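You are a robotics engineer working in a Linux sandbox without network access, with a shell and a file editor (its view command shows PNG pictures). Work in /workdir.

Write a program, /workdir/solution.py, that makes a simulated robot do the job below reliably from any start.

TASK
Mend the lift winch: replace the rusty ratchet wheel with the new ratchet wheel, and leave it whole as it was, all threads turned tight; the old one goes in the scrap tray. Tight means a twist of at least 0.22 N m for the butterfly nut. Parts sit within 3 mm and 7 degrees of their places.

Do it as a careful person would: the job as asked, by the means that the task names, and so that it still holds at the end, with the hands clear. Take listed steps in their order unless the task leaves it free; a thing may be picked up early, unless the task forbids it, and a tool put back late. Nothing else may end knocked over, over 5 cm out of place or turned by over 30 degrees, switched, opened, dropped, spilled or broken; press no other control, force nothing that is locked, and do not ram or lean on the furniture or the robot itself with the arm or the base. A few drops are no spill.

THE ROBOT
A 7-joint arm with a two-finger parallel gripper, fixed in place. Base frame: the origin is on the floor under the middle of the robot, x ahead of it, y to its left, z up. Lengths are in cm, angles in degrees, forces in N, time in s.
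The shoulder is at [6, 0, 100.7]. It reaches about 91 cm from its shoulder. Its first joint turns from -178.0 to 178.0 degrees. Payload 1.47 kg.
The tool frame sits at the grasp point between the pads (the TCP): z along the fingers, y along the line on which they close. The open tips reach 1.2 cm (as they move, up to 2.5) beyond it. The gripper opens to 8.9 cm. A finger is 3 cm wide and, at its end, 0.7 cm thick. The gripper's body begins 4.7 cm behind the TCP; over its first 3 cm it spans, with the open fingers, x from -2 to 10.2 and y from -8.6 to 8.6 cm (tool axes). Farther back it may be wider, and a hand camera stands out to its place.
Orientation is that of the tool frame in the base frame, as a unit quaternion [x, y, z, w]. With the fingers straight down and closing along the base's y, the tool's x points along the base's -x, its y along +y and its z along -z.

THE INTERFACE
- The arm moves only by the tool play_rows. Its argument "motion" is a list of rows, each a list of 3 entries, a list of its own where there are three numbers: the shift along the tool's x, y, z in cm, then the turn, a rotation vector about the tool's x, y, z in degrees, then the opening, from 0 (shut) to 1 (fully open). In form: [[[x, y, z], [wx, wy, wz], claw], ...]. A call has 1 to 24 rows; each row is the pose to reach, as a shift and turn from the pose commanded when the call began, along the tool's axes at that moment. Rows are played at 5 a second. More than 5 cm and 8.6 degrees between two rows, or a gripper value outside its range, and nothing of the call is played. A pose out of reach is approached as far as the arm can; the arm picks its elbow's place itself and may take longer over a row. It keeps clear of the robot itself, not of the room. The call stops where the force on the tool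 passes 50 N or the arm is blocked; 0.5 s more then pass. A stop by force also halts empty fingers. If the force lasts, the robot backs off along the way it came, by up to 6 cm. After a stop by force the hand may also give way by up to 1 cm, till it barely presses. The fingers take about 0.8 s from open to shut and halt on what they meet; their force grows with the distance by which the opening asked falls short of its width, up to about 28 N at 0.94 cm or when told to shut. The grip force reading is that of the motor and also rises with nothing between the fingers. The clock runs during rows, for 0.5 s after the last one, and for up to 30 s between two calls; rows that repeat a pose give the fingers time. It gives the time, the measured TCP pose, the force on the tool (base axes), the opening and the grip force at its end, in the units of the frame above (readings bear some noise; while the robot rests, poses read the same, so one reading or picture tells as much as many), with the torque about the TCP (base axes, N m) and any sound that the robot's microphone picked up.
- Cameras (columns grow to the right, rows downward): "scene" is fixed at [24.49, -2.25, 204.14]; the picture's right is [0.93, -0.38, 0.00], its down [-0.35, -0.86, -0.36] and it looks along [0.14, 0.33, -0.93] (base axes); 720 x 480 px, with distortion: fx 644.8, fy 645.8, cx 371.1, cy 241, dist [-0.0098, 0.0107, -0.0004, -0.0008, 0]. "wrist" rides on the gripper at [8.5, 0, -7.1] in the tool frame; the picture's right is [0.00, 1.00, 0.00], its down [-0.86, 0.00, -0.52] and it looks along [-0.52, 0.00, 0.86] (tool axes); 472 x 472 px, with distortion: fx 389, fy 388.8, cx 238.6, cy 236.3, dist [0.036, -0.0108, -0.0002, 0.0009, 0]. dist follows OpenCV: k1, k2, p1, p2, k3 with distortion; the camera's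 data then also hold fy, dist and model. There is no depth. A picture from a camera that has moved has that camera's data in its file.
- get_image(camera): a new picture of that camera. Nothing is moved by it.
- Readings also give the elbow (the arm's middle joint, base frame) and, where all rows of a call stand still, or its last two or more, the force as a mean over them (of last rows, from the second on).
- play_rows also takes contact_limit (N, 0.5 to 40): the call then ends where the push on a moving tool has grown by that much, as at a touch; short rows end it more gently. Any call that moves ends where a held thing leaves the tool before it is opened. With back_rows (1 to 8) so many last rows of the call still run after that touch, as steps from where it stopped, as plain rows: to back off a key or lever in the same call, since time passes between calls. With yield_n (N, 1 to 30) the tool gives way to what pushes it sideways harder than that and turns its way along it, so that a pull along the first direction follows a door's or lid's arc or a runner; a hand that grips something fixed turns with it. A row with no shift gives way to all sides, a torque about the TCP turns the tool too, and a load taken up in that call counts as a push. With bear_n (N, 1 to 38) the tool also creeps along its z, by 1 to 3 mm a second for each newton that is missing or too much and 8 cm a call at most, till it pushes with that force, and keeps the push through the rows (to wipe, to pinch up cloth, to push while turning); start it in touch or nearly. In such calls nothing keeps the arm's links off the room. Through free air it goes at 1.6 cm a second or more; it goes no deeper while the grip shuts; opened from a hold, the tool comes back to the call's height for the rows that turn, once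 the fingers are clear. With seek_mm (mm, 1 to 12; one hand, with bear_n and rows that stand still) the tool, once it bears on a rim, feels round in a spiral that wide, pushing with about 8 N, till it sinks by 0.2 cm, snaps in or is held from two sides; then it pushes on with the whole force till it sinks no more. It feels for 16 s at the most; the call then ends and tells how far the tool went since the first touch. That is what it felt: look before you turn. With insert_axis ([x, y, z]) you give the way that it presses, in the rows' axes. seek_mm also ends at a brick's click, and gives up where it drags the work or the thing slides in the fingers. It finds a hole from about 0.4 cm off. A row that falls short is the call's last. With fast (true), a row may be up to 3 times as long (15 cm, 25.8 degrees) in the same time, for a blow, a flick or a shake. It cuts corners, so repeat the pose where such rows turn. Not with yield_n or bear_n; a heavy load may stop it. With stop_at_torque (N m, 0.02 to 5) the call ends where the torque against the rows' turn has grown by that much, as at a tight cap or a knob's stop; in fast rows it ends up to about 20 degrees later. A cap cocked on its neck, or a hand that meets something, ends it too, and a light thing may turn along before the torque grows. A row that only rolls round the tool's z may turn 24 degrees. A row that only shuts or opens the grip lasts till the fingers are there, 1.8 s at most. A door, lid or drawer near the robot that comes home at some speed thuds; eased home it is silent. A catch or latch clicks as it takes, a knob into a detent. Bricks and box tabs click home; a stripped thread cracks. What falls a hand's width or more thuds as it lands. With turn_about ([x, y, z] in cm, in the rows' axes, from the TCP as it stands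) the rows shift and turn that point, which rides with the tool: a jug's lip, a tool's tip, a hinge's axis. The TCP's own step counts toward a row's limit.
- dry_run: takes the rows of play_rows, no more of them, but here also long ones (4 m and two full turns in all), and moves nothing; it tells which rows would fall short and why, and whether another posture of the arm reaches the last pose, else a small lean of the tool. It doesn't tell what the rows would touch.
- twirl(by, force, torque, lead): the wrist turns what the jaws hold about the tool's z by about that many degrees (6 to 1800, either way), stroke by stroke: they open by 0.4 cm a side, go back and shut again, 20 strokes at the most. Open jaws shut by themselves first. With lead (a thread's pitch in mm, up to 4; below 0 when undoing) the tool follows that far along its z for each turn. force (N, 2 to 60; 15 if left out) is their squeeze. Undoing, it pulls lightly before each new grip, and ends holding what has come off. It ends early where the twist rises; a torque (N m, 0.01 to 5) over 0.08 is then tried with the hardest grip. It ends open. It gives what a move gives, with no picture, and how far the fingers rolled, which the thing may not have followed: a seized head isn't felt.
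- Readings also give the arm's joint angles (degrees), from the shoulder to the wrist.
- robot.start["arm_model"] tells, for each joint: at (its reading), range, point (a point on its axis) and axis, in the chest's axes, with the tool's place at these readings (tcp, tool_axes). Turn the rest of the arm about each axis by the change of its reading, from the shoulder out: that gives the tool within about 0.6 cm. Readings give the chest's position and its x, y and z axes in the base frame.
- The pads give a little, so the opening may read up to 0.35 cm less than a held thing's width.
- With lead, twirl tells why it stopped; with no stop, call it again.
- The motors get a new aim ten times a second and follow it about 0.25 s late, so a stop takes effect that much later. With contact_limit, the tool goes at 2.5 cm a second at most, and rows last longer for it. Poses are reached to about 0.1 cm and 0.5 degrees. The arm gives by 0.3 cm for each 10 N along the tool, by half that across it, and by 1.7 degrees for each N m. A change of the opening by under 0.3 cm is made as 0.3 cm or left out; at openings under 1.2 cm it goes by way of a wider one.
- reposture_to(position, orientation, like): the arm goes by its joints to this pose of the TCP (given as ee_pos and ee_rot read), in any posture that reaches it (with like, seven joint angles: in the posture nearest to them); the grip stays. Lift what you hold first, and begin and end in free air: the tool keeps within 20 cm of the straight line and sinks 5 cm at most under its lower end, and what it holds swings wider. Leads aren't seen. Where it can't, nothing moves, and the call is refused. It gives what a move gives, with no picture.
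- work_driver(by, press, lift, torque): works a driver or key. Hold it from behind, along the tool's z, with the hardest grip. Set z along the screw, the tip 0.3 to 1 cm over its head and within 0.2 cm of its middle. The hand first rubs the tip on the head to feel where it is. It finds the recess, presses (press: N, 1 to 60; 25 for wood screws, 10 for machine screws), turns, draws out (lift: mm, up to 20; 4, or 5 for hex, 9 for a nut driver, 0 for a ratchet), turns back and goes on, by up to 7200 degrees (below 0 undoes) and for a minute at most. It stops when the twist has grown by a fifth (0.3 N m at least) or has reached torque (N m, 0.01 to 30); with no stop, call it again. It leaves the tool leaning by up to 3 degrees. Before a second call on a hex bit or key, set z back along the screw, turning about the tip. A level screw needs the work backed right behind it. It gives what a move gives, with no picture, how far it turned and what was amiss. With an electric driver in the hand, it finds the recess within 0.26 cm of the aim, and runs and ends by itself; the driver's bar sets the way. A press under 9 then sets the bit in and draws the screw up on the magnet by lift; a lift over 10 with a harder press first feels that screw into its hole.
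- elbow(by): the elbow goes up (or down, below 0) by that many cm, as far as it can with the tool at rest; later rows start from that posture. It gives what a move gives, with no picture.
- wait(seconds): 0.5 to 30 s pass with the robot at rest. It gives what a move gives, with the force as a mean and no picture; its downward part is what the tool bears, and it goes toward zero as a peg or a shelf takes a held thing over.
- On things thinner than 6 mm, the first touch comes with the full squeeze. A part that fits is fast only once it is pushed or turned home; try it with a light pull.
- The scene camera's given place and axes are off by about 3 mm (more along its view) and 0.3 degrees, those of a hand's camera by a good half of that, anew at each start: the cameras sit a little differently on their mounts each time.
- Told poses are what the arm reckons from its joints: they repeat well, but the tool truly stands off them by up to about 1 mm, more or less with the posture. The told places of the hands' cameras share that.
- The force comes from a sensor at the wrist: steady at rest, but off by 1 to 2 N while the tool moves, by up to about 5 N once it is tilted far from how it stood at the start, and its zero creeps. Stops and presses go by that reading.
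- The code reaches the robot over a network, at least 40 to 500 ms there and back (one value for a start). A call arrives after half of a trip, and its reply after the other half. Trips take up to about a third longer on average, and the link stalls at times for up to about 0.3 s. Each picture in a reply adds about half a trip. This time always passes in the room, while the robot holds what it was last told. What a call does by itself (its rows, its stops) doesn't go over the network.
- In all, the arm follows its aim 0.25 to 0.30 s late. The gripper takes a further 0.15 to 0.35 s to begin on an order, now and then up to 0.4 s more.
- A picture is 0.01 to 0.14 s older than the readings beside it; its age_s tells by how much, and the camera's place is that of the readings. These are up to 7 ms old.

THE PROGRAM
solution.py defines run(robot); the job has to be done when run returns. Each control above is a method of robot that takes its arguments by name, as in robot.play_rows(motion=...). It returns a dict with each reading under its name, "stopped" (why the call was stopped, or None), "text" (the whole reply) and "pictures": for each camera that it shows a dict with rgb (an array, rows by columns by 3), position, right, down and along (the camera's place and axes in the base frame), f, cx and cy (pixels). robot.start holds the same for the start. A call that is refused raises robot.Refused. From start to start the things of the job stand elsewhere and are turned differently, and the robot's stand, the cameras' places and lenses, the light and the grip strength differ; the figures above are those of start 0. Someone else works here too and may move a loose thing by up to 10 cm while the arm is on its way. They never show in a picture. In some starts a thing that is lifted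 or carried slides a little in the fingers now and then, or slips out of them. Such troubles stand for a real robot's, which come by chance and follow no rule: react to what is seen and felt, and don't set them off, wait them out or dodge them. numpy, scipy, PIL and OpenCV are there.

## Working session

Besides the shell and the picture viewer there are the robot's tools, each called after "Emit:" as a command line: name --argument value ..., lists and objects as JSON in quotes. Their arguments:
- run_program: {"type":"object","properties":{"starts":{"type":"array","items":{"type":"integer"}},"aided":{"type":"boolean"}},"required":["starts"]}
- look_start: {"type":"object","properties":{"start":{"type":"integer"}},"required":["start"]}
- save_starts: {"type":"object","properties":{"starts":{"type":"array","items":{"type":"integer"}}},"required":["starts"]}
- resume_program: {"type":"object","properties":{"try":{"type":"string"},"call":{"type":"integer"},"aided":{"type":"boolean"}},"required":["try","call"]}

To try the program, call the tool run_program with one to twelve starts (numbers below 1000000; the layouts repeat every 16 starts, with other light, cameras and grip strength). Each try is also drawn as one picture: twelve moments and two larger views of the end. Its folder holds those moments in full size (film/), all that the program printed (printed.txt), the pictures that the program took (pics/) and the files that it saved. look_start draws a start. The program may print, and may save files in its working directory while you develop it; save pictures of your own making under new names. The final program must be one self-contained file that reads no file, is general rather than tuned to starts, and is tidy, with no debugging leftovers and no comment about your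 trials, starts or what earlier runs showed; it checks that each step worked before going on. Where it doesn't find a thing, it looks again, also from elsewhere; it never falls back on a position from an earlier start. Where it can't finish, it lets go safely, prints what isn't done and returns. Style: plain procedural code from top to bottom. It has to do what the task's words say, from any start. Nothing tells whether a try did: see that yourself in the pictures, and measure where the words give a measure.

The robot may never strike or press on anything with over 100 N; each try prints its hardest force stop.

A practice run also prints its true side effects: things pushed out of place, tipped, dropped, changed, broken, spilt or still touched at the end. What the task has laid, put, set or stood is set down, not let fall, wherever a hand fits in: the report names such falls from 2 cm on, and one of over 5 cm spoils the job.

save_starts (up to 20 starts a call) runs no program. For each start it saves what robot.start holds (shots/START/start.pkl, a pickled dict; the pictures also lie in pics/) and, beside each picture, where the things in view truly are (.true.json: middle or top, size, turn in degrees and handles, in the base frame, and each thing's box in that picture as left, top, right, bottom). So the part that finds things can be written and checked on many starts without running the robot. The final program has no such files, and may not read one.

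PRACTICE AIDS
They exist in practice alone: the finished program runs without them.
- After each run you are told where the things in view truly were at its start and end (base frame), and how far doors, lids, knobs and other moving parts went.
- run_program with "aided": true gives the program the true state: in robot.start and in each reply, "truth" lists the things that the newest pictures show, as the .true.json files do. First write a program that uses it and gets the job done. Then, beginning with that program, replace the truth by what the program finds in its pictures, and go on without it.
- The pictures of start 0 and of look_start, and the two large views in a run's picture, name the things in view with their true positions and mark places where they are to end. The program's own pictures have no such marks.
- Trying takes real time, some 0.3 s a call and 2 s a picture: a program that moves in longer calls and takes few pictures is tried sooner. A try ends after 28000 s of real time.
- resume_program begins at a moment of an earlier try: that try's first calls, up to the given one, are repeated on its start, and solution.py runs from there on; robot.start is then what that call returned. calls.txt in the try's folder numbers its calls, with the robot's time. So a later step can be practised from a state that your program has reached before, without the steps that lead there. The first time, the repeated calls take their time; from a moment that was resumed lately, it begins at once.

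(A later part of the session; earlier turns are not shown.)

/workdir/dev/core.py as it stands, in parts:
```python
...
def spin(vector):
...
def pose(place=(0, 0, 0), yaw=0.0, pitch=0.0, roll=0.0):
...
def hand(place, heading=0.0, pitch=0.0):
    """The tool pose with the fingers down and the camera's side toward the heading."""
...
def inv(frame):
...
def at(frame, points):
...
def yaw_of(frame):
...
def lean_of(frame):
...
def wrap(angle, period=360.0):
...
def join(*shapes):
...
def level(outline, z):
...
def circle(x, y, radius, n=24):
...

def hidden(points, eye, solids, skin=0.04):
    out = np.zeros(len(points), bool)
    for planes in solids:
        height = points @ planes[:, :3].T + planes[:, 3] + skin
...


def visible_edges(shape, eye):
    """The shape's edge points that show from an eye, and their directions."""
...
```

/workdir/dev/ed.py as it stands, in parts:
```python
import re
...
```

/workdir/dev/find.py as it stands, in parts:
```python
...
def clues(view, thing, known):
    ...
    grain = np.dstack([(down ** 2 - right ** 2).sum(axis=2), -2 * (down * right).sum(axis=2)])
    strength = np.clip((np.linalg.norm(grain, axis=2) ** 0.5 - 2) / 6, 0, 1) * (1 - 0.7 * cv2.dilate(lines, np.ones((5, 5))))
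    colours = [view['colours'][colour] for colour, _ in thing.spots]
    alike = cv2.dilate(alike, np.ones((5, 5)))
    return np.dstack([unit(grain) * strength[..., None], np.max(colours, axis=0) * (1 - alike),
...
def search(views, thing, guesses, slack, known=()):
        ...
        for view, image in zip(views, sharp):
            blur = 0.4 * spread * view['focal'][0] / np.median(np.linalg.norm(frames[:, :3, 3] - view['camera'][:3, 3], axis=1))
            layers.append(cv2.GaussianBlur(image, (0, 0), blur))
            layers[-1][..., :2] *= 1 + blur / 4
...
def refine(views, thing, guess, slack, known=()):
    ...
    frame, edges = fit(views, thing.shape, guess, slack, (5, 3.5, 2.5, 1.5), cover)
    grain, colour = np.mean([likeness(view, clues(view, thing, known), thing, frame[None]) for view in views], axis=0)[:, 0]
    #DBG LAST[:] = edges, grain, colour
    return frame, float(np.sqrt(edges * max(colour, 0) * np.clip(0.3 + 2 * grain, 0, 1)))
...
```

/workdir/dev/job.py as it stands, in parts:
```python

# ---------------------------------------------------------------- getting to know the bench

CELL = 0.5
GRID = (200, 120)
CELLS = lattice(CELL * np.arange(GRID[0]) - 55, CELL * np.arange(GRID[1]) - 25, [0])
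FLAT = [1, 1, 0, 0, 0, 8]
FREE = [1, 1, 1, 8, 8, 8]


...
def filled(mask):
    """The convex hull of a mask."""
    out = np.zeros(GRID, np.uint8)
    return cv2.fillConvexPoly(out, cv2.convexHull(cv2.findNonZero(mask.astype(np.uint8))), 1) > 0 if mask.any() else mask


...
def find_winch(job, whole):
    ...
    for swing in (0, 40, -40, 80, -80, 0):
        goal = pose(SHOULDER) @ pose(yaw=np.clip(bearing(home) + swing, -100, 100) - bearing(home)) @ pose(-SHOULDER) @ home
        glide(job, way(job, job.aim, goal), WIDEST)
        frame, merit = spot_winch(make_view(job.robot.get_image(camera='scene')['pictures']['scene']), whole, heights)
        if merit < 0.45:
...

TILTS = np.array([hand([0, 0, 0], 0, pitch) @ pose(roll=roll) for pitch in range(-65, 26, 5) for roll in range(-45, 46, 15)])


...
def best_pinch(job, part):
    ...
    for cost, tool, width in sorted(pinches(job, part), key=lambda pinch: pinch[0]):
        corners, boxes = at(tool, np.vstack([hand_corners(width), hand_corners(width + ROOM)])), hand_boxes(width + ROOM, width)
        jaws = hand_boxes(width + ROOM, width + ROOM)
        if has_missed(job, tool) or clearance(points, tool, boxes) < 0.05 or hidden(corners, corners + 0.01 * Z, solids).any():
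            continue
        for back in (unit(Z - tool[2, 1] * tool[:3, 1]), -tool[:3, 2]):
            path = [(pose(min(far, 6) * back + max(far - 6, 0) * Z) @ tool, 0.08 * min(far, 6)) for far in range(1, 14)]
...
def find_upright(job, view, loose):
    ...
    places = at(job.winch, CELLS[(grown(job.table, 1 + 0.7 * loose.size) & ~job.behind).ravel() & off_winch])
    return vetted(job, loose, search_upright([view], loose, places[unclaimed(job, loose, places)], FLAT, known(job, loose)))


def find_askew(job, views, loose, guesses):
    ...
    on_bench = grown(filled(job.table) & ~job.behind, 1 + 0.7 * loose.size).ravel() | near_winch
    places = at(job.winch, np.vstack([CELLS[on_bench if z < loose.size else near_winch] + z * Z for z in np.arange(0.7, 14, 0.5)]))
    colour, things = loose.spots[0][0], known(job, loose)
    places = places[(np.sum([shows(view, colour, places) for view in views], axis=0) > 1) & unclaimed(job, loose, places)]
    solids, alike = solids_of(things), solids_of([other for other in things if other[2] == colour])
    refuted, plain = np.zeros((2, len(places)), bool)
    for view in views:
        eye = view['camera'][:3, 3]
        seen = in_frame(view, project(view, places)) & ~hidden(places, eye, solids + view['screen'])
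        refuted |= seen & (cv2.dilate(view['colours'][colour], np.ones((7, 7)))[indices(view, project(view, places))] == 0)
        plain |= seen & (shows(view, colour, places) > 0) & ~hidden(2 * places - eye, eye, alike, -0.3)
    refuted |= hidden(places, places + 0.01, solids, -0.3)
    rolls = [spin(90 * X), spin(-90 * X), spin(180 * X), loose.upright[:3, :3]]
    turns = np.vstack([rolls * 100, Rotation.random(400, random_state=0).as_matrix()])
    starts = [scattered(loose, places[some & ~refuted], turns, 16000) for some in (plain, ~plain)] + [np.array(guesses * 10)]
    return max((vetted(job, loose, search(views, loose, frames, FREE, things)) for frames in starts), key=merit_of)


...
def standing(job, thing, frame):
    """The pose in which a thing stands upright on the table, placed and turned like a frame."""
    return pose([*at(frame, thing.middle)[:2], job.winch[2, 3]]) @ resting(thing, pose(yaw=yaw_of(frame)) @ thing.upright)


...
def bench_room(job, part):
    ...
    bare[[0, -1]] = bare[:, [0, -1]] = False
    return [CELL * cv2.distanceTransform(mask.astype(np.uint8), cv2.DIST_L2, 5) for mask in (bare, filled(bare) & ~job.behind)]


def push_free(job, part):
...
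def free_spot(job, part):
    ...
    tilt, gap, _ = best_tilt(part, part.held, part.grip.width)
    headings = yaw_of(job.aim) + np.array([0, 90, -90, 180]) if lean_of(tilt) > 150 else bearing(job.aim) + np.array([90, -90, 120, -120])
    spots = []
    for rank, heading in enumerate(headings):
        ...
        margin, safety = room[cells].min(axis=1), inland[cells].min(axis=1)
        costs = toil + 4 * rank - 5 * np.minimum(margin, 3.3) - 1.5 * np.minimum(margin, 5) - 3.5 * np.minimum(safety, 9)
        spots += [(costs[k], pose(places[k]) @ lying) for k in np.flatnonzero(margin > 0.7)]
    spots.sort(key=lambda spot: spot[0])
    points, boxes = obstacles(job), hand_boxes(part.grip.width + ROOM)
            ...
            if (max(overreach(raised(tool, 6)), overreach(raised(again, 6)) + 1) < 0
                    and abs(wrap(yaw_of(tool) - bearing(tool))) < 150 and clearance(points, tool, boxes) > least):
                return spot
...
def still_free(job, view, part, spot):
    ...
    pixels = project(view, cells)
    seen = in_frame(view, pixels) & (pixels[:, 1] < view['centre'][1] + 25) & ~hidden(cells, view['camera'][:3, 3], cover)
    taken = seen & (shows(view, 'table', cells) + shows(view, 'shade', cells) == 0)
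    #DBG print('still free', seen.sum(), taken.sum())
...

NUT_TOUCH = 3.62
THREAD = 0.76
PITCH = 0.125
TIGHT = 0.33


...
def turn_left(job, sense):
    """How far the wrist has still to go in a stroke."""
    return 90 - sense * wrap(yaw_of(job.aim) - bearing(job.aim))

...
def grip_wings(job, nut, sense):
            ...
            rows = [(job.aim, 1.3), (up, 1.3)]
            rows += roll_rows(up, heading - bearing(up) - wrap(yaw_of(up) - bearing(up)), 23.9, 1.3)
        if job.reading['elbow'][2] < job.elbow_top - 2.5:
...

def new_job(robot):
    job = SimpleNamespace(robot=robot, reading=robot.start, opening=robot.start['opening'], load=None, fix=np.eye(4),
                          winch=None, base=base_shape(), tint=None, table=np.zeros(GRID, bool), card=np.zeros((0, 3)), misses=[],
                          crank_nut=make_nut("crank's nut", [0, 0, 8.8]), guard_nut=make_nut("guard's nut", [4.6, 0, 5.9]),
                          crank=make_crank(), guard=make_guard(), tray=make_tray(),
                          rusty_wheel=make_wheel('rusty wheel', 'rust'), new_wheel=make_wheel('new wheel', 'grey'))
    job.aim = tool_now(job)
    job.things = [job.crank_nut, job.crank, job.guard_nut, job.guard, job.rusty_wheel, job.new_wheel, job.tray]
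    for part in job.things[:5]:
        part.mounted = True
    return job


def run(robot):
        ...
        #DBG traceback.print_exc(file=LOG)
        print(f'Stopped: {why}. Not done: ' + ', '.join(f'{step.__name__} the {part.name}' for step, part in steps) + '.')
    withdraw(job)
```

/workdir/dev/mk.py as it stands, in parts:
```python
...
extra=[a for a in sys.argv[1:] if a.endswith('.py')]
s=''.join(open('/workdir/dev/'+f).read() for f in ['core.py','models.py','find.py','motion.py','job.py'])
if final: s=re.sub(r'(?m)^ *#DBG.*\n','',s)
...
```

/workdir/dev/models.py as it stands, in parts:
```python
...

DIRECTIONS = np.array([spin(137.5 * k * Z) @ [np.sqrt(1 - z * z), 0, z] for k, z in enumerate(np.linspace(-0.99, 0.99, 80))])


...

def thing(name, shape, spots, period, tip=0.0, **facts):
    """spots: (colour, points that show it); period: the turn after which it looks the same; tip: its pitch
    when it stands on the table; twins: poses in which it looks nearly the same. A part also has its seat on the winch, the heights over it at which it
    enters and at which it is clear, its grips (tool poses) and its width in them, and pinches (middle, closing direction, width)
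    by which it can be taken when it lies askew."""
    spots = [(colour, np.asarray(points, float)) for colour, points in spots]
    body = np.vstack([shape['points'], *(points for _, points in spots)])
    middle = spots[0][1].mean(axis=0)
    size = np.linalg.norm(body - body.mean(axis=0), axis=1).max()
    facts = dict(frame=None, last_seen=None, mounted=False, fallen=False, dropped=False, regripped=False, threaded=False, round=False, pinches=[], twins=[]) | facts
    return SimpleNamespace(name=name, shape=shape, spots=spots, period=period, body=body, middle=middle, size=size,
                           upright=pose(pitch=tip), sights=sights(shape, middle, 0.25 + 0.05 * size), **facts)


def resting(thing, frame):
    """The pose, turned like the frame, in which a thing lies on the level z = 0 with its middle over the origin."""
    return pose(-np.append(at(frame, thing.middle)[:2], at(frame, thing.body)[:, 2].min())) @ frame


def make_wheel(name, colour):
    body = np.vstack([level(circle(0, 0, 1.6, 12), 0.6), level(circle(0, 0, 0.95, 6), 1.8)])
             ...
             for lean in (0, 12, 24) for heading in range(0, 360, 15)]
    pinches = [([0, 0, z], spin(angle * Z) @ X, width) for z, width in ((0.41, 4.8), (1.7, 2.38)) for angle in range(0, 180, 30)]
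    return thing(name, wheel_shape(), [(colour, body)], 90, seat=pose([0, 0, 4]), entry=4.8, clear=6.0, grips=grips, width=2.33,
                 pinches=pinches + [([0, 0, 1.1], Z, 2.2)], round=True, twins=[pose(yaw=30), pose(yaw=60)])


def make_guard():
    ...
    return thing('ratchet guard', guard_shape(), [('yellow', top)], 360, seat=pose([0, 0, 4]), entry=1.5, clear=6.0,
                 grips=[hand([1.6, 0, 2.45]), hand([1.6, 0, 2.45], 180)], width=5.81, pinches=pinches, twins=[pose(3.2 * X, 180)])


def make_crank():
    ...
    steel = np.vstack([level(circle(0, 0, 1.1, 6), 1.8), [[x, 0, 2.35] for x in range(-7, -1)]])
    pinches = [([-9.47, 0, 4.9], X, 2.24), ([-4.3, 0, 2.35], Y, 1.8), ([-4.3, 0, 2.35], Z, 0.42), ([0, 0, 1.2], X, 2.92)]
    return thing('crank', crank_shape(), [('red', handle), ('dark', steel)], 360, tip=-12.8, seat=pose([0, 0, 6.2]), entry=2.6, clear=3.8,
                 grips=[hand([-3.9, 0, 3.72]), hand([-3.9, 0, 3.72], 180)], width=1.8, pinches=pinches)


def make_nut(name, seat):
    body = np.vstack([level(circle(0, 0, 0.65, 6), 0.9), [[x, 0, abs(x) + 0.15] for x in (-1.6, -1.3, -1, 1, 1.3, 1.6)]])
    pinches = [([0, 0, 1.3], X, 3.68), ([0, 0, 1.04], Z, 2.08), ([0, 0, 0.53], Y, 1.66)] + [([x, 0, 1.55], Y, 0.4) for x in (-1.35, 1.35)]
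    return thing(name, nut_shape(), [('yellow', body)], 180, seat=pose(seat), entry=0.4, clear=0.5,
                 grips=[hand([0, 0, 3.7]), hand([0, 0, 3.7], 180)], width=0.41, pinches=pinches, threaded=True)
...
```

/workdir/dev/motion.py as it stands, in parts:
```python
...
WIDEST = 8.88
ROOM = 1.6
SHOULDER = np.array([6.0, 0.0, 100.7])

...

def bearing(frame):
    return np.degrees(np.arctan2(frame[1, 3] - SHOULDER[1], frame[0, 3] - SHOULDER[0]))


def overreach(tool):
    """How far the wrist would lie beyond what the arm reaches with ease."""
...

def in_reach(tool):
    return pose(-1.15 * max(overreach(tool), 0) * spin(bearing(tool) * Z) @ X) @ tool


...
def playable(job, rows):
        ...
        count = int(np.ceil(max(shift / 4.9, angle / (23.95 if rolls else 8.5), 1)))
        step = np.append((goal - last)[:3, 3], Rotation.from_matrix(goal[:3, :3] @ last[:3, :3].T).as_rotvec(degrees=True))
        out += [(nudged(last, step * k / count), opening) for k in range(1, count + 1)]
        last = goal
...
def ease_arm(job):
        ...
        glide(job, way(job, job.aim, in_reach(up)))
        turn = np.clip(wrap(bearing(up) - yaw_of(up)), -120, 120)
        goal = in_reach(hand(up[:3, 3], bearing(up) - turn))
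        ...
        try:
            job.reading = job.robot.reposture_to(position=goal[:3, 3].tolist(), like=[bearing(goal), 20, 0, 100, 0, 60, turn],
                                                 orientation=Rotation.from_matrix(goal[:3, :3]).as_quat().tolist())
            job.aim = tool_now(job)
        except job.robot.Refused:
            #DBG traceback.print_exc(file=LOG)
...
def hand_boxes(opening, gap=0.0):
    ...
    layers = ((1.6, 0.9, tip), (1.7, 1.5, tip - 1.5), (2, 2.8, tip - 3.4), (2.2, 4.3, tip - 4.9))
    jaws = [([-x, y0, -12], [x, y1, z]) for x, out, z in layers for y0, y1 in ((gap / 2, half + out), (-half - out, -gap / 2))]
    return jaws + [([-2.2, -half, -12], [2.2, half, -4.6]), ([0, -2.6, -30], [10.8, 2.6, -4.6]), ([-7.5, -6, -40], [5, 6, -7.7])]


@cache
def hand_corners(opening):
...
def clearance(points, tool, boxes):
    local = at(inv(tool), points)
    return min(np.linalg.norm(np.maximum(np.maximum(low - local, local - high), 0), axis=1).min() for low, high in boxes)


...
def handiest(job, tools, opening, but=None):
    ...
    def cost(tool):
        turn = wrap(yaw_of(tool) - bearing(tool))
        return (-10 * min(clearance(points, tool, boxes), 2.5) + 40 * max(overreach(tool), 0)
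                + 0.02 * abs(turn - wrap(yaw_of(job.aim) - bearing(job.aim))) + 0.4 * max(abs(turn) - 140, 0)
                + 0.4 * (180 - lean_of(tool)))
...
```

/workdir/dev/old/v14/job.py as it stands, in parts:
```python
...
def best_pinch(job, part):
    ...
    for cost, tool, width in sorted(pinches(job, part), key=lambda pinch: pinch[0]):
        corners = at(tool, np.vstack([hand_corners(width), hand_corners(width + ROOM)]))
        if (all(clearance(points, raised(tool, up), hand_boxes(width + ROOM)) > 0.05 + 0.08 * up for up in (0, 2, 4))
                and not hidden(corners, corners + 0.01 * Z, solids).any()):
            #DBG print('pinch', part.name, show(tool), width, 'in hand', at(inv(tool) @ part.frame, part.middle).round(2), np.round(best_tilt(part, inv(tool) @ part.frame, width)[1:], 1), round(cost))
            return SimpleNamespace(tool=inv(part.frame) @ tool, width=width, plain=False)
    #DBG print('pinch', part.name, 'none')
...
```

```bash
cd /workdir/dev && cat > e5.py <<'EOF'
from ed import *
M,F,O,J,C='models.py','find.py','motion.py','job.py','core.py'
sub(M,'''DIRECTIONS = np.array([spin(137.5 * k * Z) @ [np.sqrt(1 - z * z), 0, z] for k, z in enumerate(np.linspace(-0.99, 0.99, 80))])''',
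'''DIRECTIONS = np.array([spin(137.5 * k * Z) @ [np.sqrt(1 - z * z), 0, z]
                       for k, z in enumerate(np.linspace(-0.99, 0.99, 80))])''')
func(M,'thing','''
def thing(name, shape, spots, period, tip=0.0, **facts):
    """All that is known of a thing.

    spots: its colours, each with points that show it; period: the turn after which it looks the same;
    tip: its pitch when it stands on the table; twins: poses in which it looks nearly the same;
    seat: its pose on the winch; entry, clear: the heights over the seat at which it goes on, and is clear;
    grips: tool poses in which it can be put on; width: its width in them;
    pinches: (middle, closing direction, width) by which it can be taken when it lies askew;
    frame: its pose, if known; mounted: it's on its seat; fallen: it may lie any way up;
    dropped: it has slipped from the fingers since it was last laid down."""
    spots = [(colour, np.asarray(points, float)) for colour, points in spots]
    body = np.vstack([shape['points'], *(points for _, points in spots)])
    middle = spots[0][1].mean(axis=0)
    size = np.linalg.norm(body - body.mean(axis=0), axis=1).max()
    facts = dict(threaded=False, round=False, pinches=[], twins=[]) | facts
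    return SimpleNamespace(name=name, shape=shape, spots=spots, period=period, body=body, middle=middle, size=size,
                           upright=pose(pitch=tip), sights=sights(shape, middle, 0.25 + 0.05 * size), frame=None,
                           last_seen=None, mounted=False, fallen=False, dropped=False, regripped=False, **facts)
''')
sub(M,'''    pinches = [([0, 0, z], spin(angle * Z) @ X, width) for z, width in ((0.41, 4.8), (1.7, 2.38)) for angle in range(0, 180, 30)]
    return thing(name, wheel_shape(), [(colour, body)], 90, seat=pose([0, 0, 4]), entry=4.8, clear=6.0, grips=grips, width=2.33,
                 pinches=pinches + [([0, 0, 1.1], Z, 2.2)], round=True, twins=[pose(yaw=30), pose(yaw=60)])
''','''    pinches = [([0, 0, z], spin(angle * Z) @ X, width)
               for z, width in ((0.41, 4.8), (1.7, 2.38)) for angle in range(0, 180, 30)] + [([0, 0, 1.1], Z, 2.2)]
    return thing(name, wheel_shape(), [(colour, body)], 90, seat=pose([0, 0, 4]), entry=4.8, clear=6.0, grips=grips,
                 width=2.33, pinches=pinches, round=True, twins=[pose(yaw=30), pose(yaw=60)])
''')
sub(M,'''hand([1.6, 0, 2.45], 180)], width=5.81, pinches=pinches, twins=[pose(3.2 * X, 180)])''','''hand([1.6, 0, 2.45], 180)], width=5.81, pinches=pinches,
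                 twins=[pose(3.2 * X, 180)])''')
sub(M,'''([-4.3, 0, 2.35], Y, 1.8), ([-4.3, 0, 2.35], Z, 0.42), ([0, 0, 1.2], X, 2.92)]
    return thing('crank', crank_shape(), [('red', handle), ('dark', steel)], 360, tip=-12.8, seat=pose([0, 0, 6.2]), entry=2.6, clear=3.8,
                 grips=[hand([-3.9, 0, 3.72]), hand([-3.9, 0, 3.72], 180)], width=1.8, pinches=pinches)''',
'''([-4.3, 0, 2.35], Y, 1.8),
               ([-4.3, 0, 2.35], Z, 0.42), ([0, 0, 1.2], X, 2.92)]
    return thing('crank', crank_shape(), [('red', handle), ('dark', steel)], 360, tip=-12.8, seat=pose([0, 0, 6.2]),
                 entry=2.6, clear=3.8, grips=[hand([-3.9, 0, 3.72]), hand([-3.9, 0, 3.72], 180)], width=1.8,
                 pinches=pinches)''')
sub(M,'''    body = np.vstack([level(circle(0, 0, 0.65, 6), 0.9), [[x, 0, abs(x) + 0.15] for x in (-1.6, -1.3, -1, 1, 1.3, 1.6)]])
    pinches = [([0, 0, 1.3], X, 3.68), ([0, 0, 1.04], Z, 2.08), ([0, 0, 0.53], Y, 1.66)] + [([x, 0, 1.55], Y, 0.4) for x in (-1.35, 1.35)]
''','''    wings = [[x, 0, abs(x) + 0.15] for x in (-1.6, -1.3, -1, 1, 1.3, 1.6)]
    body = np.vstack([level(circle(0, 0, 0.65, 6), 0.9), wings])
    pinches = [([0, 0, 1.3], X, 3.68), ([0, 0, 1.04], Z, 2.08), ([0, 0, 0.53], Y, 1.66)]
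    pinches += [([x, 0, 1.55], Y, 0.4) for x in (-1.35, 1.35)]
''')
sub(F,'''    strength = np.clip((np.linalg.norm(grain, axis=2) ** 0.5 - 2) / 6, 0, 1) * (1 - 0.7 * cv2.dilate(lines, np.ones((5, 5))))
''','''    strength = np.clip((np.linalg.norm(grain, axis=2) ** 0.5 - 2) / 6, 0, 1)
    strength *= 1 - 0.7 * cv2.dilate(lines, np.ones((5, 5)))
''')
sub(F,'''            blur = 0.4 * spread * view['focal'][0] / np.median(np.linalg.norm(frames[:, :3, 3] - view['camera'][:3, 3], axis=1))
''','''            distance = np.median(np.linalg.norm(frames[:, :3, 3] - view['camera'][:3, 3], axis=1))
            blur = 0.4 * spread * view['focal'][0] / distance
''')
sub(F,'''    grain, colour = np.mean([likeness(view, clues(view, thing, known), thing, frame[None]) for view in views], axis=0)[:, 0]
''','''    scores = [likeness(view, clues(view, thing, known), thing, frame[None]) for view in views]
    grain, colour = np.mean(scores, axis=0)[:, 0]
''')
sub(O,'''        step = np.append((goal - last)[:3, 3], Rotation.from_matrix(goal[:3, :3] @ last[:3, :3].T).as_rotvec(degrees=True))
''','''        turn = Rotation.from_matrix(goal[:3, :3] @ last[:3, :3].T).as_rotvec(degrees=True)
        step = np.append((goal - last)[:3, 3], turn)
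''')
sub(O,'''            job.reading = job.robot.reposture_to(position=goal[:3, 3].tolist(), like=[bearing(goal), 20, 0, 100, 0, 60, turn],
                                                 orientation=Rotation.from_matrix(goal[:3, :3]).as_quat().tolist())
''','''            job.reading = job.robot.reposture_to(position=goal[:3, 3].tolist(),
                                                 orientation=Rotation.from_matrix(goal[:3, :3]).as_quat().tolist(),
                                                 like=[bearing(goal), 20, 0, 100, 0, 60, turn])
''')
sub(O,'''    jaws = [([-x, y0, -12], [x, y1, z]) for x, out, z in layers for y0, y1 in ((gap / 2, half + out), (-half - out, -gap / 2))]
    return jaws + [([-2.2, -half, -12], [2.2, half, -4.6]), ([0, -2.6, -30], [10.8, 2.6, -4.6]), ([-7.5, -6, -40], [5, 6, -7.7])]
''','''    jaws = [([-x, y0, -12], [x, y1, z])
            for x, out, z in layers for y0, y1 in ((gap / 2, half + out), (-half - out, -gap / 2))]
    palm, camera = ([-2.2, -half, -12], [2.2, half, -4.6]), ([0, -2.6, -30], [10.8, 2.6, -4.6])
    return jaws + [palm, camera, ([-7.5, -6, -40], [5, 6, -7.7])]
''')
sub(O,'''    local = at(inv(tool), points)
    return min(np.linalg.norm(np.maximum(np.maximum(low - local, local - high), 0), axis=1).min() for low, high in boxes)
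''','''    """How far the nearest of the points lies from boxes that ride with the tool."""
    local = at(inv(tool), points)
    return min(np.linalg.norm(local - np.clip(local, low, high), axis=1).min() for low, high in boxes)
''')
sub(J,'''    out = np.zeros(GRID, np.uint8)
    return cv2.fillConvexPoly(out, cv2.convexHull(cv2.findNonZero(mask.astype(np.uint8))), 1) > 0 if mask.any() else mask
''','''    if not mask.any():
        return mask
    return cv2.fillConvexPoly(np.zeros(GRID, np.uint8), cv2.convexHull(cv2.findNonZero(mask.astype(np.uint8))), 1) > 0
''')
sub(J,'''        goal = pose(SHOULDER) @ pose(yaw=np.clip(bearing(home) + swing, -100, 100) - bearing(home)) @ pose(-SHOULDER) @ home
        glide(job, way(job, job.aim, goal), WIDEST)
''','''        turn = np.clip(bearing(home) + swing, -100, 100) - bearing(home)
        glide(job, way(job, job.aim, pose(SHOULDER, turn) @ pose(-SHOULDER) @ home), WIDEST)
''')
sub(J,'''pose(roll=roll) for pitch in range(-65, 26, 5) for roll in range(-45, 46, 15)])''','''pose(roll=roll)
                  for pitch in range(-65, 26, 5) for roll in range(-45, 46, 15)])''')
func(J,'pinches','''
def jaw_poses(part, middle, axis):
    """Ways to aim the hand at a point of a part so that it closes about along an axis, each with its swing off it."""
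    for across in np.outer((1, -1), part.frame[:3, :3] @ axis):
        slope = np.degrees(np.arcsin(np.clip(across[2], -1, 1)))
        heading = np.degrees(np.arctan2(across[1], across[0])) + 90
        rolls = [roll for roll in sorted({np.clip(-round(slope, -1), -40, 40), 0}) if abs(roll + slope) <= 25]
        for swing, pitch, roll in lattice((0, -18, 18, -36, 36), (-45, -35, -25, -12, 0, 12, 25, 33), rolls):
            jaws = pose(at(part.frame, middle), heading + swing, roll=roll) @ hand([0, 0, 0], 0, pitch)
            if overreach(jaws @ pose(-2 * Z)) <= 0:
                yield jaws, abs(swing)


def pinches(job, part):
    """The ways in which the pads could close on a part as it lies: cost, tool pose and width."""
    for middle, axis, width in part.pinches:
        corners, tip, flimsy = hand_corners(width), tip_depth(width), width < 0.35
        for jaws, swing in jaw_poses(part, middle, axis):
            for aside, _, depth in lattice((-1.1, -0.7, 0, 0.7, 1.1), [0], (0.3, 0.45, 0.7, 1.2)):
                tool = jaws @ pose([aside, 0, depth - tip])
                held, room = inv(tool) @ part.frame, at(tool, corners)[:, 2].min() - job.winch[2, 3]
                x, y, z = at(held, part.body).T
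                between = (np.abs(x) < 1.7) & (np.abs(y) < width / 2 + 3) & (z < tip + 0.1)
                bulge = abs(np.abs(y[between]).max(initial=0) - width / 2)
                if room > -0.1 and bulge < 0.45 and z.min() > -4:
                    hold = 20 * min(1.5 - abs(aside), depth, 0.8) - 10 * bulge - 1.5 * swing - 30 * flimsy
                    strain = 0.1 * (180 - lean_of(tool)) + 0.3 * max(abs(wrist_turn(tool)) - 140, 0)
                    yield max(best_tilt(part, held, width)[2], 10) + strain - hold - 20 * min(room, 0.2), tool, width
''')
sub(O,'''def overreach(tool):''','''def wrist_turn(tool):
    """How far the hand is turned from facing away from the shoulder."""
    return wrap(yaw_of(tool) - bearing(tool))


def overreach(tool):''')
sub(O,'''def bearing(frame):
''','''def bearing(frame):
    """The direction in which a pose lies from the shoulder."""
''')
sub(O,'''def in_reach(tool):
''','''def in_reach(tool):
    """The pose, drawn toward the shoulder as far as is needed to reach it."""
''')
sub(O,"turn = np.clip(wrap(bearing(up) - yaw_of(up)), -120, 120)","turn = np.clip(-wrist_turn(up), -120, 120)")
sub(O,'''        turn = wrap(yaw_of(tool) - bearing(tool))
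''','''        turn = wrist_turn(tool)
''')
sub(O,"abs(turn - wrap(yaw_of(job.aim) - bearing(job.aim)))","abs(turn - wrist_turn(job.aim))")
sub(J,"abs(wrap(yaw_of(tool) - bearing(tool))) < 150","abs(wrist_turn(tool)) < 150")
sub(J,"90 - sense * wrap(yaw_of(job.aim) - bearing(job.aim))","90 - sense * wrist_turn(job.aim)")
sub(J,"heading - bearing(up) - wrap(yaw_of(up) - bearing(up))","heading - bearing(up) - wrist_turn(up)")
sub(J,'''        corners, boxes = at(tool, np.vstack([hand_corners(width), hand_corners(width + ROOM)])), hand_boxes(width + ROOM, width)
        jaws = hand_boxes(width + ROOM, width + ROOM)
        if has_missed(job, tool) or clearance(points, tool, boxes) < 0.05 or hidden(corners, corners + 0.01 * Z, solids).any():
            continue
''','''        corners = at(tool, np.vstack([hand_corners(width), hand_corners(width + ROOM)]))
        boxes, jaws = hand_boxes(width + ROOM, width), hand_boxes(width + ROOM, width + ROOM)
        if has_missed(job, tool) or clearance(points, tool, boxes) < 0.05 or inside(corners, solids).any():
            continue
''')
sub(C,'''def visible_edges(''','''def inside(points, solids, skin=0.04):
    return hidden(points, points + 0.01 * Z, solids, skin)


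def visible_edges(''')
sub(C,'''def hidden(points, eye, solids, skin=0.04):
''','''def hidden(points, eye, solids, skin=0.04):
    """For each point, whether one of the solids (less its skin) lies between it and the eye."""
''')
sub(J,"refuted |= hidden(places, places + 0.01, solids, -0.3)","refuted |= inside(places, solids, -0.3)")
sub(J,'''    return vetted(job, loose, search_upright([view], loose, places[unclaimed(job, loose, places)], FLAT, known(job, loose)))
''','''    places = places[unclaimed(job, loose, places)]
    return vetted(job, loose, search_upright([view], loose, places, FLAT, known(job, loose)))
''')
sub(J,'''    places = at(job.winch, np.vstack([CELLS[on_bench if z < loose.size else near_winch] + z * Z for z in np.arange(0.7, 14, 0.5)]))
    colour, things = loose.spots[0][0], known(job, loose)
    places = places[(np.sum([shows(view, colour, places) for view in views], axis=0) > 1) & unclaimed(job, loose, places)]
''','''    levels = [CELLS[on_bench if z < loose.size else near_winch] + z * Z for z in np.arange(0.7, 14, 0.5)]
    places, colour, things = at(job.winch, np.vstack(levels)), loose.spots[0][0], known(job, loose)
    sightings = np.sum([shows(view, colour, places) for view in views], axis=0)
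    places = places[(sightings > 1) & unclaimed(job, loose, places)]
''')
sub(J,'''        eye = view['camera'][:3, 3]
        seen = in_frame(view, project(view, places)) & ~hidden(places, eye, solids + view['screen'])
        refuted |= seen & (cv2.dilate(view['colours'][colour], np.ones((7, 7)))[indices(view, project(view, places))] == 0)
''','''        eye, pixels = view['camera'][:3, 3], project(view, places)
        seen = in_frame(view, pixels) & ~hidden(places, eye, solids + view['screen'])
        refuted |= seen & (cv2.dilate(view['colours'][colour], np.ones((7, 7)))[indices(view, pixels)] == 0)
''')
sub(J,'''    starts = [scattered(loose, places[some & ~refuted], turns, 16000) for some in (plain, ~plain)] + [np.array(guesses * 10)]
''','''    starts = [scattered(loose, places[some & ~refuted], turns, 16000) for some in (plain, ~plain)]
    starts.append(np.array(guesses * 10))
''')
sub(J,'''    return pose([*at(frame, thing.middle)[:2], job.winch[2, 3]]) @ resting(thing, pose(yaw=yaw_of(frame)) @ thing.upright)
''','''    place = [*at(frame, thing.middle)[:2], job.winch[2, 3]]
    return pose(place) @ resting(thing, pose(yaw=yaw_of(frame)) @ thing.upright)
''')
sub(J,'''    return [CELL * cv2.distanceTransform(mask.astype(np.uint8), cv2.DIST_L2, 5) for mask in (bare, filled(bare) & ~job.behind)]
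''','''    return [CELL * cv2.distanceTransform(mask.astype(np.uint8), cv2.DIST_L2, 5)
            for mask in (bare, filled(bare) & ~job.behind)]
''')
sub(J,'''    headings = yaw_of(job.aim) + np.array([0, 90, -90, 180]) if lean_of(tilt) > 150 else bearing(job.aim) + np.array([90, -90, 120, -120])
''','''    if lean_of(tilt) > 150:
        headings = yaw_of(job.aim) + np.array([0, 90, -90, 180])
    else:
        headings = bearing(job.aim) + np.array([90, -90, 120, -120])
''')
sub(J,'''        costs = toil + 4 * rank - 5 * np.minimum(margin, 3.3) - 1.5 * np.minimum(margin, 5) - 3.5 * np.minimum(safety, 9)
        spots += [(costs[k], pose(places[k]) @ lying) for k in np.flatnonzero(margin > 0.7)]
''','''        worth = 5 * np.minimum(margin, 3.3) + 1.5 * np.minimum(margin, 5) + 3.5 * np.minimum(safety, 9)
        spots += [(toil[k] + 4 * rank - worth[k], pose(places[k]) @ lying) for k in np.flatnonzero(margin > 0.7)]
''')
sub(J,'''    seen = in_frame(view, pixels) & (pixels[:, 1] < view['centre'][1] + 25) & ~hidden(cells, view['camera'][:3, 3], cover)
''','''    above_fingers = pixels[:, 1] < view['centre'][1] + 25
    seen = in_frame(view, pixels) & above_fingers & ~hidden(cells, view['camera'][:3, 3], cover)
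''')
func(J,'new_job','''
def new_job(robot):
    job = SimpleNamespace(robot=robot, reading=robot.start, opening=robot.start['opening'], load=None, misses=[],
                          fix=np.eye(4), tint=None, table=np.zeros(GRID, bool), card=np.zeros((0, 3)),
                          winch=None, base=base_shape(), crank=make_crank(), guard=make_guard(), tray=make_tray(),
                          crank_nut=make_nut("crank's nut", [0, 0, 8.8]), rusty_wheel=make_wheel('rusty wheel', 'rust'),
                          guard_nut=make_nut("guard's nut", [4.6, 0, 5.9]), new_wheel=make_wheel('new wheel', 'grey'))
    job.aim = tool_now(job)
    job.things = [job.crank_nut, job.crank, job.guard_nut, job.guard, job.rusty_wheel, job.new_wheel, job.tray]
    for part in job.things[:5]:
        part.mounted = True
    return job
''')
sub(J,'''        print(f'Stopped: {why}. Not done: ' + ', '.join(f'{step.__name__} the {part.name}' for step, part in steps) + '.')
''','''        left = ', '.join(f'{step.__name__} the {part.name}' for step, part in steps)
        print(f'Stopped: {why}. Not done: {left}.')
''')
sub(J,'''CELL = 0.5
GRID = (200, 120)
CELLS = lattice(CELL * np.arange(GRID[0]) - 55, CELL * np.arange(GRID[1]) - 25, [0])
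FLAT = [1, 1, 0, 0, 0, 8]
FREE = [1, 1, 1, 8, 8, 8]
''','''CELL = 0.5
GRID = (200, 120)
CELLS = lattice(CELL * np.arange(GRID[0]) - 55, CELL * np.arange(GRID[1]) - 25, [0])
FLAT = [1, 1, 0, 0, 0, 8]  # how far a guessed pose may be off, for a thing that stands on the table
FREE = [1, 1, 1, 8, 8, 8]  # the same for one that lies any way up
''')
sub(J,'''# ---------------------------------------------------------------- getting to know the bench
''','''# ---------------------------------------------------------------- getting to know the bench
# The table's map is a grid of cells in the winch's frame.
''')
sub(J,'''NUT_TOUCH = 3.62
THREAD = 0.76
PITCH = 0.125
TIGHT = 0.33
''','''NUT_TOUCH = 3.62  # the TCP's height over a nut's foot when the finger tips touch its hub
THREAD = 0.76  # how far a nut rises from its seat until it comes off
PITCH = 0.125
TIGHT = 0.33  # the 0.22 N m asked for, and a margin for the wrist's reading
''')
sub(O,'''ROOM = 1.6
''','''ROOM = 1.6  # how much wider than a part the fingers open
''')
EOF
python3 e5.py && python3 mk.py final && awk 'length>120' ../solution.py; python3 mk.py && python3 t22.py 2>&1 | cut -c1-200; grep -n "job.view" job.py
```

```text
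pinch ratchet guard [71.6  -8.79 77.73] ypr [-108.8   33.   180. ] 0.3 in hand [-0.42  3.73  4.52] [ 0.  91.9] 145 [ 0. -0.  1.]
2.7748985290527344
Hemmed("the ratchet guard lies where the fingers can't get at it") 4.524660587310791
pinch crank's nut none
4.2091875076293945
Hemmed("the crank's nut lies where the fingers can't get at it") 5.644059658050537
pinch crank's nut [44.65 57.09 80.96] ypr [-29.7  12.  180. ] 0.4 in hand [2.1  0.   1.36] [0. 0.] -5 [0. 0. 1.]
False
pinch crank [40.51 42.88 77.6 ] ypr [152.4  33.  180. ] 2.24 in hand [-0.64 -0.02  1.84] [ 0.  43.3] 31 [-0.48  0.25  0.84]
0.589411735534668
push crank [-10.9   13.86   2.86] ypr [ 94.2   0.  180. ] [-9.35  8.06  2.86] ypr [ 94.2   0.  180. ]
KeyError() 2.1921181678771973
pinch ratchet guard [43.71 51.86 77.14] ypr [-52.2  33.  180. ] 0.3 in hand [ 1.33 -2.75  2.73] [ 0.  87.4] 103 [0. 0. 1.]
1.1386044025421143
push ratchet guard [-10.79  17.1    3.31] ypr [ 40.2 -30.  180. ] [-4.98 15.58  3.31] ypr [ 40.2 -30.  180. ]
KeyError() 2.681969404220581
46:    job.view = make_view(picture, job.fix, moved(fingers(job.reading['opening']), tool_now(job))['solids'])
49:        paint(job.view, job.tint)
50:        job.table |= cells_showing(job, job.view, 'table') & ~job.behind
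51:    return job.view
600:            #DBG print('scrapped', in_tray(job, part), shows(job.view, 'rust', at(part.frame, part.spots[0][1])).mean())
601:            if not in_tray(job, part) or shows(job.view, 'rust', at(part.frame, part.spots[0][1])).mean() < 0.3:
```

```bash
cd /workdir/dev && sed -i 's/^SEED=5/SEED=6/' drop.py && python3 mk.py drop.py && python3 -c "import sol" && cat summ.py | head -30
```

```text
import sys,re
for f in sys.argv[1:]:
    print('#########',f)
    last=None
    for l in open(f'/workdir/runs/{f}/log.txt'):
        l=l.rstrip()
        if l.startswith(('wings','lift','draw','   [v')) :
            if l.startswith('   [v'): last=l.split()[0]
            if l.startswith('wings') and ' t=' in l: J=re.search(r'j=\[[^]]*\]',l).group(0)
            continue
        if l.startswith('snug'):
            p=l.split('; '); l=f'snug n={len(p)-1} first {p[0][5:]} last {p[-2][5:]} '+p[-1][:150]
        l=re.sub(r' T=\[[^]]*\]','',l); l=re.sub(r' p=\[[^]]*\]','',l); l=re.sub(r'(\.\d\d)\d+',r'\1',l); l=re.sub(' +',' ',l)
        if l.startswith(('held','close','hunt','seated','askew')): l=f'{last} '+l
        l=re.sub(r'\(\[[0-9., -]*80\.9\], [-0-9.]*, 0\), ','',l).replace('np.float64','')
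        if l.startswith(('  File',' File','Trace')): continue
        print(l[:200])
```

Emit:
run_program --starts '[92,75,79,80,109,110,111,113,114,115,116,117]' --aided true

```text
start 92: the program ran to its end; ended at 996 s after 425 calls; force stops 0; side effects: none; picture: runs/021_start92/film.png
truly, at the start (base frame, cm): new ratchet wheel middle [29.7, 61.1, 75.1], turned -81.0 degrees; ratchet guard middle [49.2, 49.8, 78.9], turned -45.0 degrees; winch crank middle [44.8, 54.2, 83.4], turned -45.0 degrees; butterfly nut middle [51.3, 47.7, 80.9], turned -45.0 degrees; butterfly nut middle [48.1, 50.9, 83.9], turned -45.0 degrees; scrap top [66.5, 35.4, 74.4], turned -45.0 degrees
truly, at the end (base frame, cm): ratchet guard middle [49.2, 49.7, 78.9], turned -45.0 degrees; winch crank middle [44.9, 54.3, 83.4], turned -47.0 degrees; butterfly nut middle [51.3, 47.7, 80.9], turned 87.0 degrees; butterfly nut middle [48.1, 50.9, 83.9], turned 119.0 degrees; leaflet middle [70.3, 64.2, 87.3], turned -61.0 degrees; scrap tray middle [66.5, 35.4, 75.4], turned -45.0 degrees
The new wheel is in, the rusty one is in the tray, and both nuts are tight.

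start 75: the program ran to its end; ended at 865 s after 406 calls; force stops 0; side effects: none; picture: runs/021_start75/film.png
truly, at the start (base frame, cm): new ratchet wheel middle [38.7, 51.9, 75.1], turned -96.0 degrees; ratchet guard middle [45.7, 32.1, 78.9], turned -45.0 degrees; winch crank middle [41.3, 36.5, 83.4], turned -45.0 degrees; butterfly nut middle [47.8, 30.0, 80.9], turned -45.0 degrees; butterfly nut middle [44.6, 33.2, 83.9], turned -45.0 degrees; rusty ratchet wheel middle [44.6, 33.2, 79.1], turned -45.0 degrees; scrap top [62.9, 17.7, 74.4], turned -45.0 degrees
truly, at the end (base frame, cm): ratchet guard middle [45.7, 32.1, 78.9], turned -45.0 degrees; winch crank middle [41.4, 36.6, 83.4], turned -47.0 degrees; butterfly nut middle [47.8, 30.0, 80.9], turned -101.0 degrees; butterfly nut middle [44.6, 33.2, 83.9], turned 108.0 degrees; scrap tray middle [62.9, 17.7, 75.4], turned -45.0 degrees; leaflet middle [65.4, 56.9, 87.3], turned -48.0 degrees
The new wheel is in, the rusty one is in the tray, and both nuts are tight.

start 79: the program ran to its end; ended at 1979 s after 823 calls; force stops 0; side effects: none; picture: runs/021_start79/film.png
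truly, at the start (base frame, cm): new ratchet wheel middle [58.6, 17.3, 75.1], turned 53.0 degrees; ratchet guard middle [65.0, 0.4, 78.9], turned -90.0 degrees; winch crank middle [65.0, 6.7, 83.4], turned -90.0 degrees; butterfly nut middle [65.0, -2.6, 80.9], turned -90.0 degrees; butterfly nut middle [65.0, 2.0, 83.9], turned -90.0 degrees; scrap top [67.0, -22.0, 74.4], turned -90.0 degrees
truly, at the end (base frame, cm): ratchet guard middle [64.9, 0.4, 78.9], turned -90.0 degrees; winch crank middle [65.1, 6.6, 83.4], turned -92.0 degrees; butterfly nut middle [65.0, 2.0, 83.9], turned -110.0 degrees; butterfly nut middle [65.0, -2.6, 80.9], turned 37.0 degrees; rusty ratchet wheel middle [67.3, -22.1, 75.5], turned -90.0 degrees; scrap top [67.0, -22.0, 74.4], turned -90.0 degrees; scrap tray middle [67.0, -22.0, 75.4], turned -90.0 degrees; leaflet middle [90.7, -17.8, 87.3], turned -98.0 degrees
The new wheel is in, the rusty one is in the tray, and both nuts are tight.

start 80: the program ran to its end; ended at 1584 s after 686 calls; force stops 0; side effects: none; picture: runs/021_start80/film.png
truly, at the start (base frame, cm): new ratchet wheel middle [24.9, 45.4, 75.1], turned 178.0 degrees; ratchet guard middle [38.6, 39.2, 78.9], turned -45.0 degrees; winch crank middle [34.2, 43.6, 83.4], turned -45.0 degrees; butterfly nut middle [40.7, 37.1, 80.9], turned -45.0 degrees; butterfly nut middle [37.5, 40.3, 83.9], turned -45.0 degrees; scrap top [55.9, 24.7, 74.4], turned -45.0 degrees
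truly, at the end (base frame, cm): new ratchet wheel middle [37.4, 40.3, 79.1], turned -135.0 degrees; ratchet guard middle [20.1, 49.8, 74.9], turned -51.0 degrees; winch crank middle [25.9, 56.1, 76.5], turned -45.0 degrees; butterfly nut middle [35.4, 57.3, 75.0], turned 137.0 degrees; butterfly nut middle [35.8, 78.7, 74.8], turned 159.0 degrees; rusty ratchet wheel middle [56.0, 24.8, 75.5], turned -75.0 degrees; scrap top [55.9, 24.7, 74.4], turned -45.0 degrees; scrap tray middle [55.9, 24.7, 75.4], turned -45.0 degrees
Taking the crank off, since the crank's nut lies where the fingers can't get at it.
Taking the guard's nut off, since the crank's nut lies where the fingers can't get at it.
Taking the ratchet guard off, since the crank's nut lies where the fingers can't get at it.
Stopped: the crank's nut can't be found. Not done: install the crank's nut.

start 109: the program ran to its end; ended at 947 s after 436 calls; force stops 0; side effects: none; picture: runs/021_start109/film.png
truly, at the start (base frame, cm): new ratchet wheel middle [38.3, 39.5, 75.1], turned 51.0 degrees; ratchet guard middle [49.2, 42.7, 78.9], turned -45.0 degrees; winch crank middle [44.8, 47.1, 83.4], turned -45.0 degrees; butterfly nut middle [51.3, 40.6, 80.9], turned -45.0 degrees; butterfly nut middle [48.1, 43.8, 83.9], turned -45.0 degrees; scrap top [66.5, 28.3, 74.4], turned -45.0 degrees; scrap tray middle [66.5, 28.3, 75.4], turned -45.0 degrees
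truly, at the end (base frame, cm): ratchet guard middle [49.2, 42.6, 78.9], turned -45.0 degrees; winch crank middle [44.9, 47.2, 83.4], turned -47.0 degrees; butterfly nut middle [51.3, 40.6, 80.9], turned 85.0 degrees; butterfly nut middle [48.1, 43.8, 83.9], turned -79.0 degrees; rusty ratchet wheel middle [66.5, 28.3, 75.5], turned -75.0 degrees; scrap top [66.5, 28.3, 74.4], turned -45.0 degrees; scrap tray middle [66.5, 28.3, 75.4], turned -45.0 degrees; leaflet middle [82.2, 58.3, 87.3], turned -44.0 degrees
The new wheel is in, the rusty one is in the tray, and both nuts are tight.

start 110: the program ran to its end; ended at 960 s after 453 calls; force stops 0; side effects: none; picture: runs/021_start110/film.png
truly, at the start (base frame, cm): new ratchet wheel middle [25.8, 49.7, 75.1], turned -19.0 degrees; ratchet guard middle [45.7, 39.2, 78.9], turned -45.0 degrees; winch crank middle [41.3, 43.6, 83.4], turned -45.0 degrees; butterfly nut middle [47.8, 37.0, 80.9], turned -45.0 degrees; butterfly nut middle [44.6, 40.3, 83.9], turned -45.0 degrees; rusty ratchet wheel middle [44.6, 40.3, 79.1], turned -45.0 degrees; scrap top [62.9, 24.7, 74.4], turned -45.0 degrees
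truly, at the end (base frame, cm): ratchet guard middle [45.7, 39.3, 78.9], turned -45.0 degrees; winch crank middle [41.3, 43.7, 83.4], turned -47.0 degrees; butterfly nut middle [44.6, 40.3, 83.9], turned -64.0 degrees; butterfly nut middle [47.8, 37.0, 80.9], turned -95.0 degrees; rusty ratchet wheel middle [63.1, 24.7, 75.5], turned -60.0 degrees; scrap top [62.9, 24.7, 74.4], turned -45.0 degrees; scrap tray middle [62.9, 24.7, 75.4], turned -45.0 degrees; leaflet middle [71.7, 57.5, 87.3], turned -44.0 degrees
The new wheel is in, the rusty one is in the tray, and both nuts are tight.

start 111: the program ran to its end; ended at 1054 s after 504 calls; force stops 0; side effects: none; picture: runs/021_start111/film.png
truly, at the start (base frame, cm): new ratchet wheel middle [58.6, 17.3, 75.1], turned 53.0 degrees; ratchet guard middle [65.0, 0.4, 78.9], turned -90.0 degrees; winch crank middle [65.0, 6.7, 83.4], turned -90.0 degrees; butterfly nut middle [65.0, -2.6, 80.9], turned -90.0 degrees; butterfly nut middle [65.0, 2.0, 83.9], turned -90.0 degrees; scrap top [67.0, -22.0, 74.4], turned -90.0 degrees
truly, at the end (base frame, cm): ratchet guard middle [65.1, 0.3, 78.9], turned -90.0 degrees; winch crank middle [65.1, 6.6, 83.4], turned -92.0 degrees; butterfly nut middle [65.0, -2.6, 80.9], turned -139.0 degrees; butterfly nut middle [65.0, 2.0, 83.9], turned 72.0 degrees; rusty ratchet wheel middle [67.0, -22.0, 75.5], turned -105.0 degrees; scrap top [67.0, -22.0, 74.4], turned -90.0 degrees; scrap tray middle [67.0, -22.0, 75.4], turned -90.0 degrees; leaflet middle [90.3, -17.6, 87.3], turned -97.0 degrees
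The new wheel is in, the rusty one is in the tray, and both nuts are tight.

start 113: the program ran to its end; ended at 921 s after 420 calls; force stops 0; side effects: none; picture: runs/021_start113/film.png
truly, at the start (base frame, cm): new ratchet wheel middle [33.5, 52.5, 75.1], turned -9.0 degrees; ratchet guard middle [49.2, 35.6, 78.9], turned -45.0 degrees; winch crank middle [44.8, 40.1, 83.4], turned -45.0 degrees; butterfly nut middle [51.3, 33.5, 80.9], turned -45.0 degrees; butterfly nut middle [48.1, 36.8, 83.9], turned -45.0 degrees; scrap top [66.5, 21.2, 74.4], turned -45.0 degrees
truly, at the end (base frame, cm): ratchet guard middle [49.2, 35.7, 78.9], turned -45.0 degrees; winch crank middle [44.9, 40.1, 83.4], turned -47.0 degrees; butterfly nut middle [51.3, 33.5, 80.9], turned -99.0 degrees; butterfly nut middle [48.1, 36.8, 83.9], turned -70.0 degrees; rusty ratchet wheel middle [66.8, 21.1, 75.5], turned -120.0 degrees; scrap top [66.5, 21.2, 74.4], turned -45.0 degrees; leaflet middle [75.4, 42.1, 87.3], turned -37.0 degrees; scrap tray middle [66.5, 21.2, 75.4], turned -45.0 degrees
The new wheel is in, the rusty one is in the tray, and both nuts are tight.

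start 114: the program ran to its end; ended at 421 s after 174 calls; force stops 0; side effects: none; picture: runs/021_start114/film.png
truly, at the start (base frame, cm): new ratchet wheel middle [26.8, 48.9, 75.1], turned -24.0 degrees; ratchet guard middle [38.6, 32.1, 78.9], turned -45.0 degrees; winch crank middle [34.2, 36.5, 83.4], turned -45.0 degrees; butterfly nut middle [40.7, 30.0, 80.9], turned -45.0 degrees; butterfly nut middle [37.5, 33.2, 83.9], turned -45.0 degrees; scrap top [55.9, 17.7, 74.4], turned -45.0 degrees; leaflet middle [62.1, 52.8, 87.3], turned -41.0 degrees; scrap tray middle [55.9, 17.7, 75.4], turned -45.0 degrees
truly, at the end (base frame, cm): new ratchet wheel middle [26.8, 48.9, 75.1], turned -24.0 degrees; ratchet guard middle [38.6, 32.1, 78.9], turned -45.0 degrees; winch crank middle [51.1, 36.7, 76.5], turned -45.0 degrees; butterfly nut middle [38.5, 38.4, 75.4], turned 161.0 degrees; butterfly nut middle [34.6, 51.0, 75.0], turned -43.0 degrees; rusty ratchet wheel middle [37.5, 33.2, 79.1], turned -45.0 degrees; scrap top [55.9, 17.7, 74.4], turned -45.0 degrees
Stopped: the guard's nut can't be found. Not done: remove the guard's nut, remove the ratchet guard, remove the rusty wheel, install the new wheel, install the ratchet guard, install the guard's nut, install the crank, install the crank's nut.

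start 115: the program ran to its end; ended at 1113 s after 487 calls; force stops 0; side effects: none; picture: runs/021_start115/film.png
truly, at the start (base frame, cm): new ratchet wheel middle [23.0, 50.4, 75.1], turned 164.0 degrees; ratchet guard middle [38.6, 39.2, 78.9], turned -45.0 degrees; winch crank middle [34.2, 43.6, 83.4], turned -45.0 degrees; butterfly nut middle [40.7, 37.0, 80.9], turned -45.0 degrees; butterfly nut middle [37.5, 40.3, 83.9], turned -45.0 degrees; scrap top [55.9, 24.7, 74.4], turned -45.0 degrees; scrap tray middle [55.9, 24.7, 75.4], turned -45.0 degrees
truly, at the end (base frame, cm): ratchet guard middle [38.6, 39.2, 78.9], turned -45.0 degrees; winch crank middle [34.3, 43.7, 83.4], turned -47.0 degrees; butterfly nut middle [37.5, 40.3, 83.9], turned 121.0 degrees; butterfly nut middle [40.7, 37.0, 80.9], turned -93.0 degrees; rusty ratchet wheel middle [56.0, 24.7, 75.5], turned -75.0 degrees; scrap top [55.9, 24.7, 74.4], turned -45.0 degrees; leaflet middle [62.9, 55.1, 87.3], turned -43.0 degrees; scrap tray middle [55.9, 24.7, 75.4], turned -45.0 degrees
The new wheel is in, the rusty one is in the tray, and both nuts are tight.

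start 116: the program ran to its end; ended at 1156 s after 496 calls; force stops 0; side effects: lw nut1 on the floor; picture: runs/021_start116/film.png
truly, at the start (base frame, cm): new ratchet wheel middle [41.9, 49.6, 75.1], turned -177.0 degrees; ratchet guard middle [45.7, 32.1, 78.9], turned -45.0 degrees; winch crank middle [41.3, 36.5, 83.4], turned -45.0 degrees; butterfly nut middle [47.8, 30.0, 80.9], turned -45.0 degrees; butterfly nut middle [44.6, 33.2, 83.9], turned -45.0 degrees; scrap top [62.9, 17.7, 74.4], turned -45.0 degrees
truly, at the end (base frame, cm): ratchet guard middle [45.6, 32.2, 78.9], turned -45.0 degrees; winch crank middle [41.3, 36.6, 83.4], turned -45.0 degrees; butterfly nut middle [47.8, 30.0, 80.9], turned 77.0 degrees; butterfly nut middle [4.1, 45.8, 0.8], turned 16.0 degrees; rusty ratchet wheel middle [62.9, 17.5, 75.5], turned -90.0 degrees; scrap top [62.9, 17.7, 74.4], turned -45.0 degrees; scrap tray middle [62.9, 17.7, 75.4], turned -45.0 degrees; leaflet middle [71.0, 43.6, 87.3], turned -48.0 degrees
Stopped: the crank's nut can't be found. Not done: install the crank's nut.

start 117: the program ran to its end; ended at 870 s after 415 calls; force stops 0; side effects: none; picture: runs/021_start117/film.png
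truly, at the start (base frame, cm): new ratchet wheel middle [25.3, 40.5, 75.1], turned 78.0 degrees; ratchet guard middle [42.1, 28.6, 78.9], turned -45.0 degrees; winch crank middle [37.7, 33.0, 83.4], turned -45.0 degrees; butterfly nut middle [44.3, 26.4, 80.9], turned -45.0 degrees; butterfly nut middle [41.0, 29.7, 83.9], turned -45.0 degrees; scrap top [59.4, 14.1, 74.4], turned -45.0 degrees
truly, at the end (base frame, cm): ratchet guard middle [42.1, 28.5, 78.9], turned -45.0 degrees; winch crank middle [37.8, 33.0, 83.4], turned -47.0 degrees; butterfly nut middle [44.3, 26.4, 80.9], turned -106.0 degrees; butterfly nut middle [41.0, 29.7, 83.9], turned 109.0 degrees; rusty ratchet wheel middle [59.8, 13.7, 75.5], turned 105.0 degrees; scrap top [59.8, 13.7, 74.4], turned -46.0 degrees; leaflet middle [71.2, 36.1, 87.3], turned -48.0 degrees; scrap tray middle [59.8, 13.7, 75.4], turned -46.0 degrees
The new wheel is in, the rusty one is in the tray, and both nuts are tight.
```

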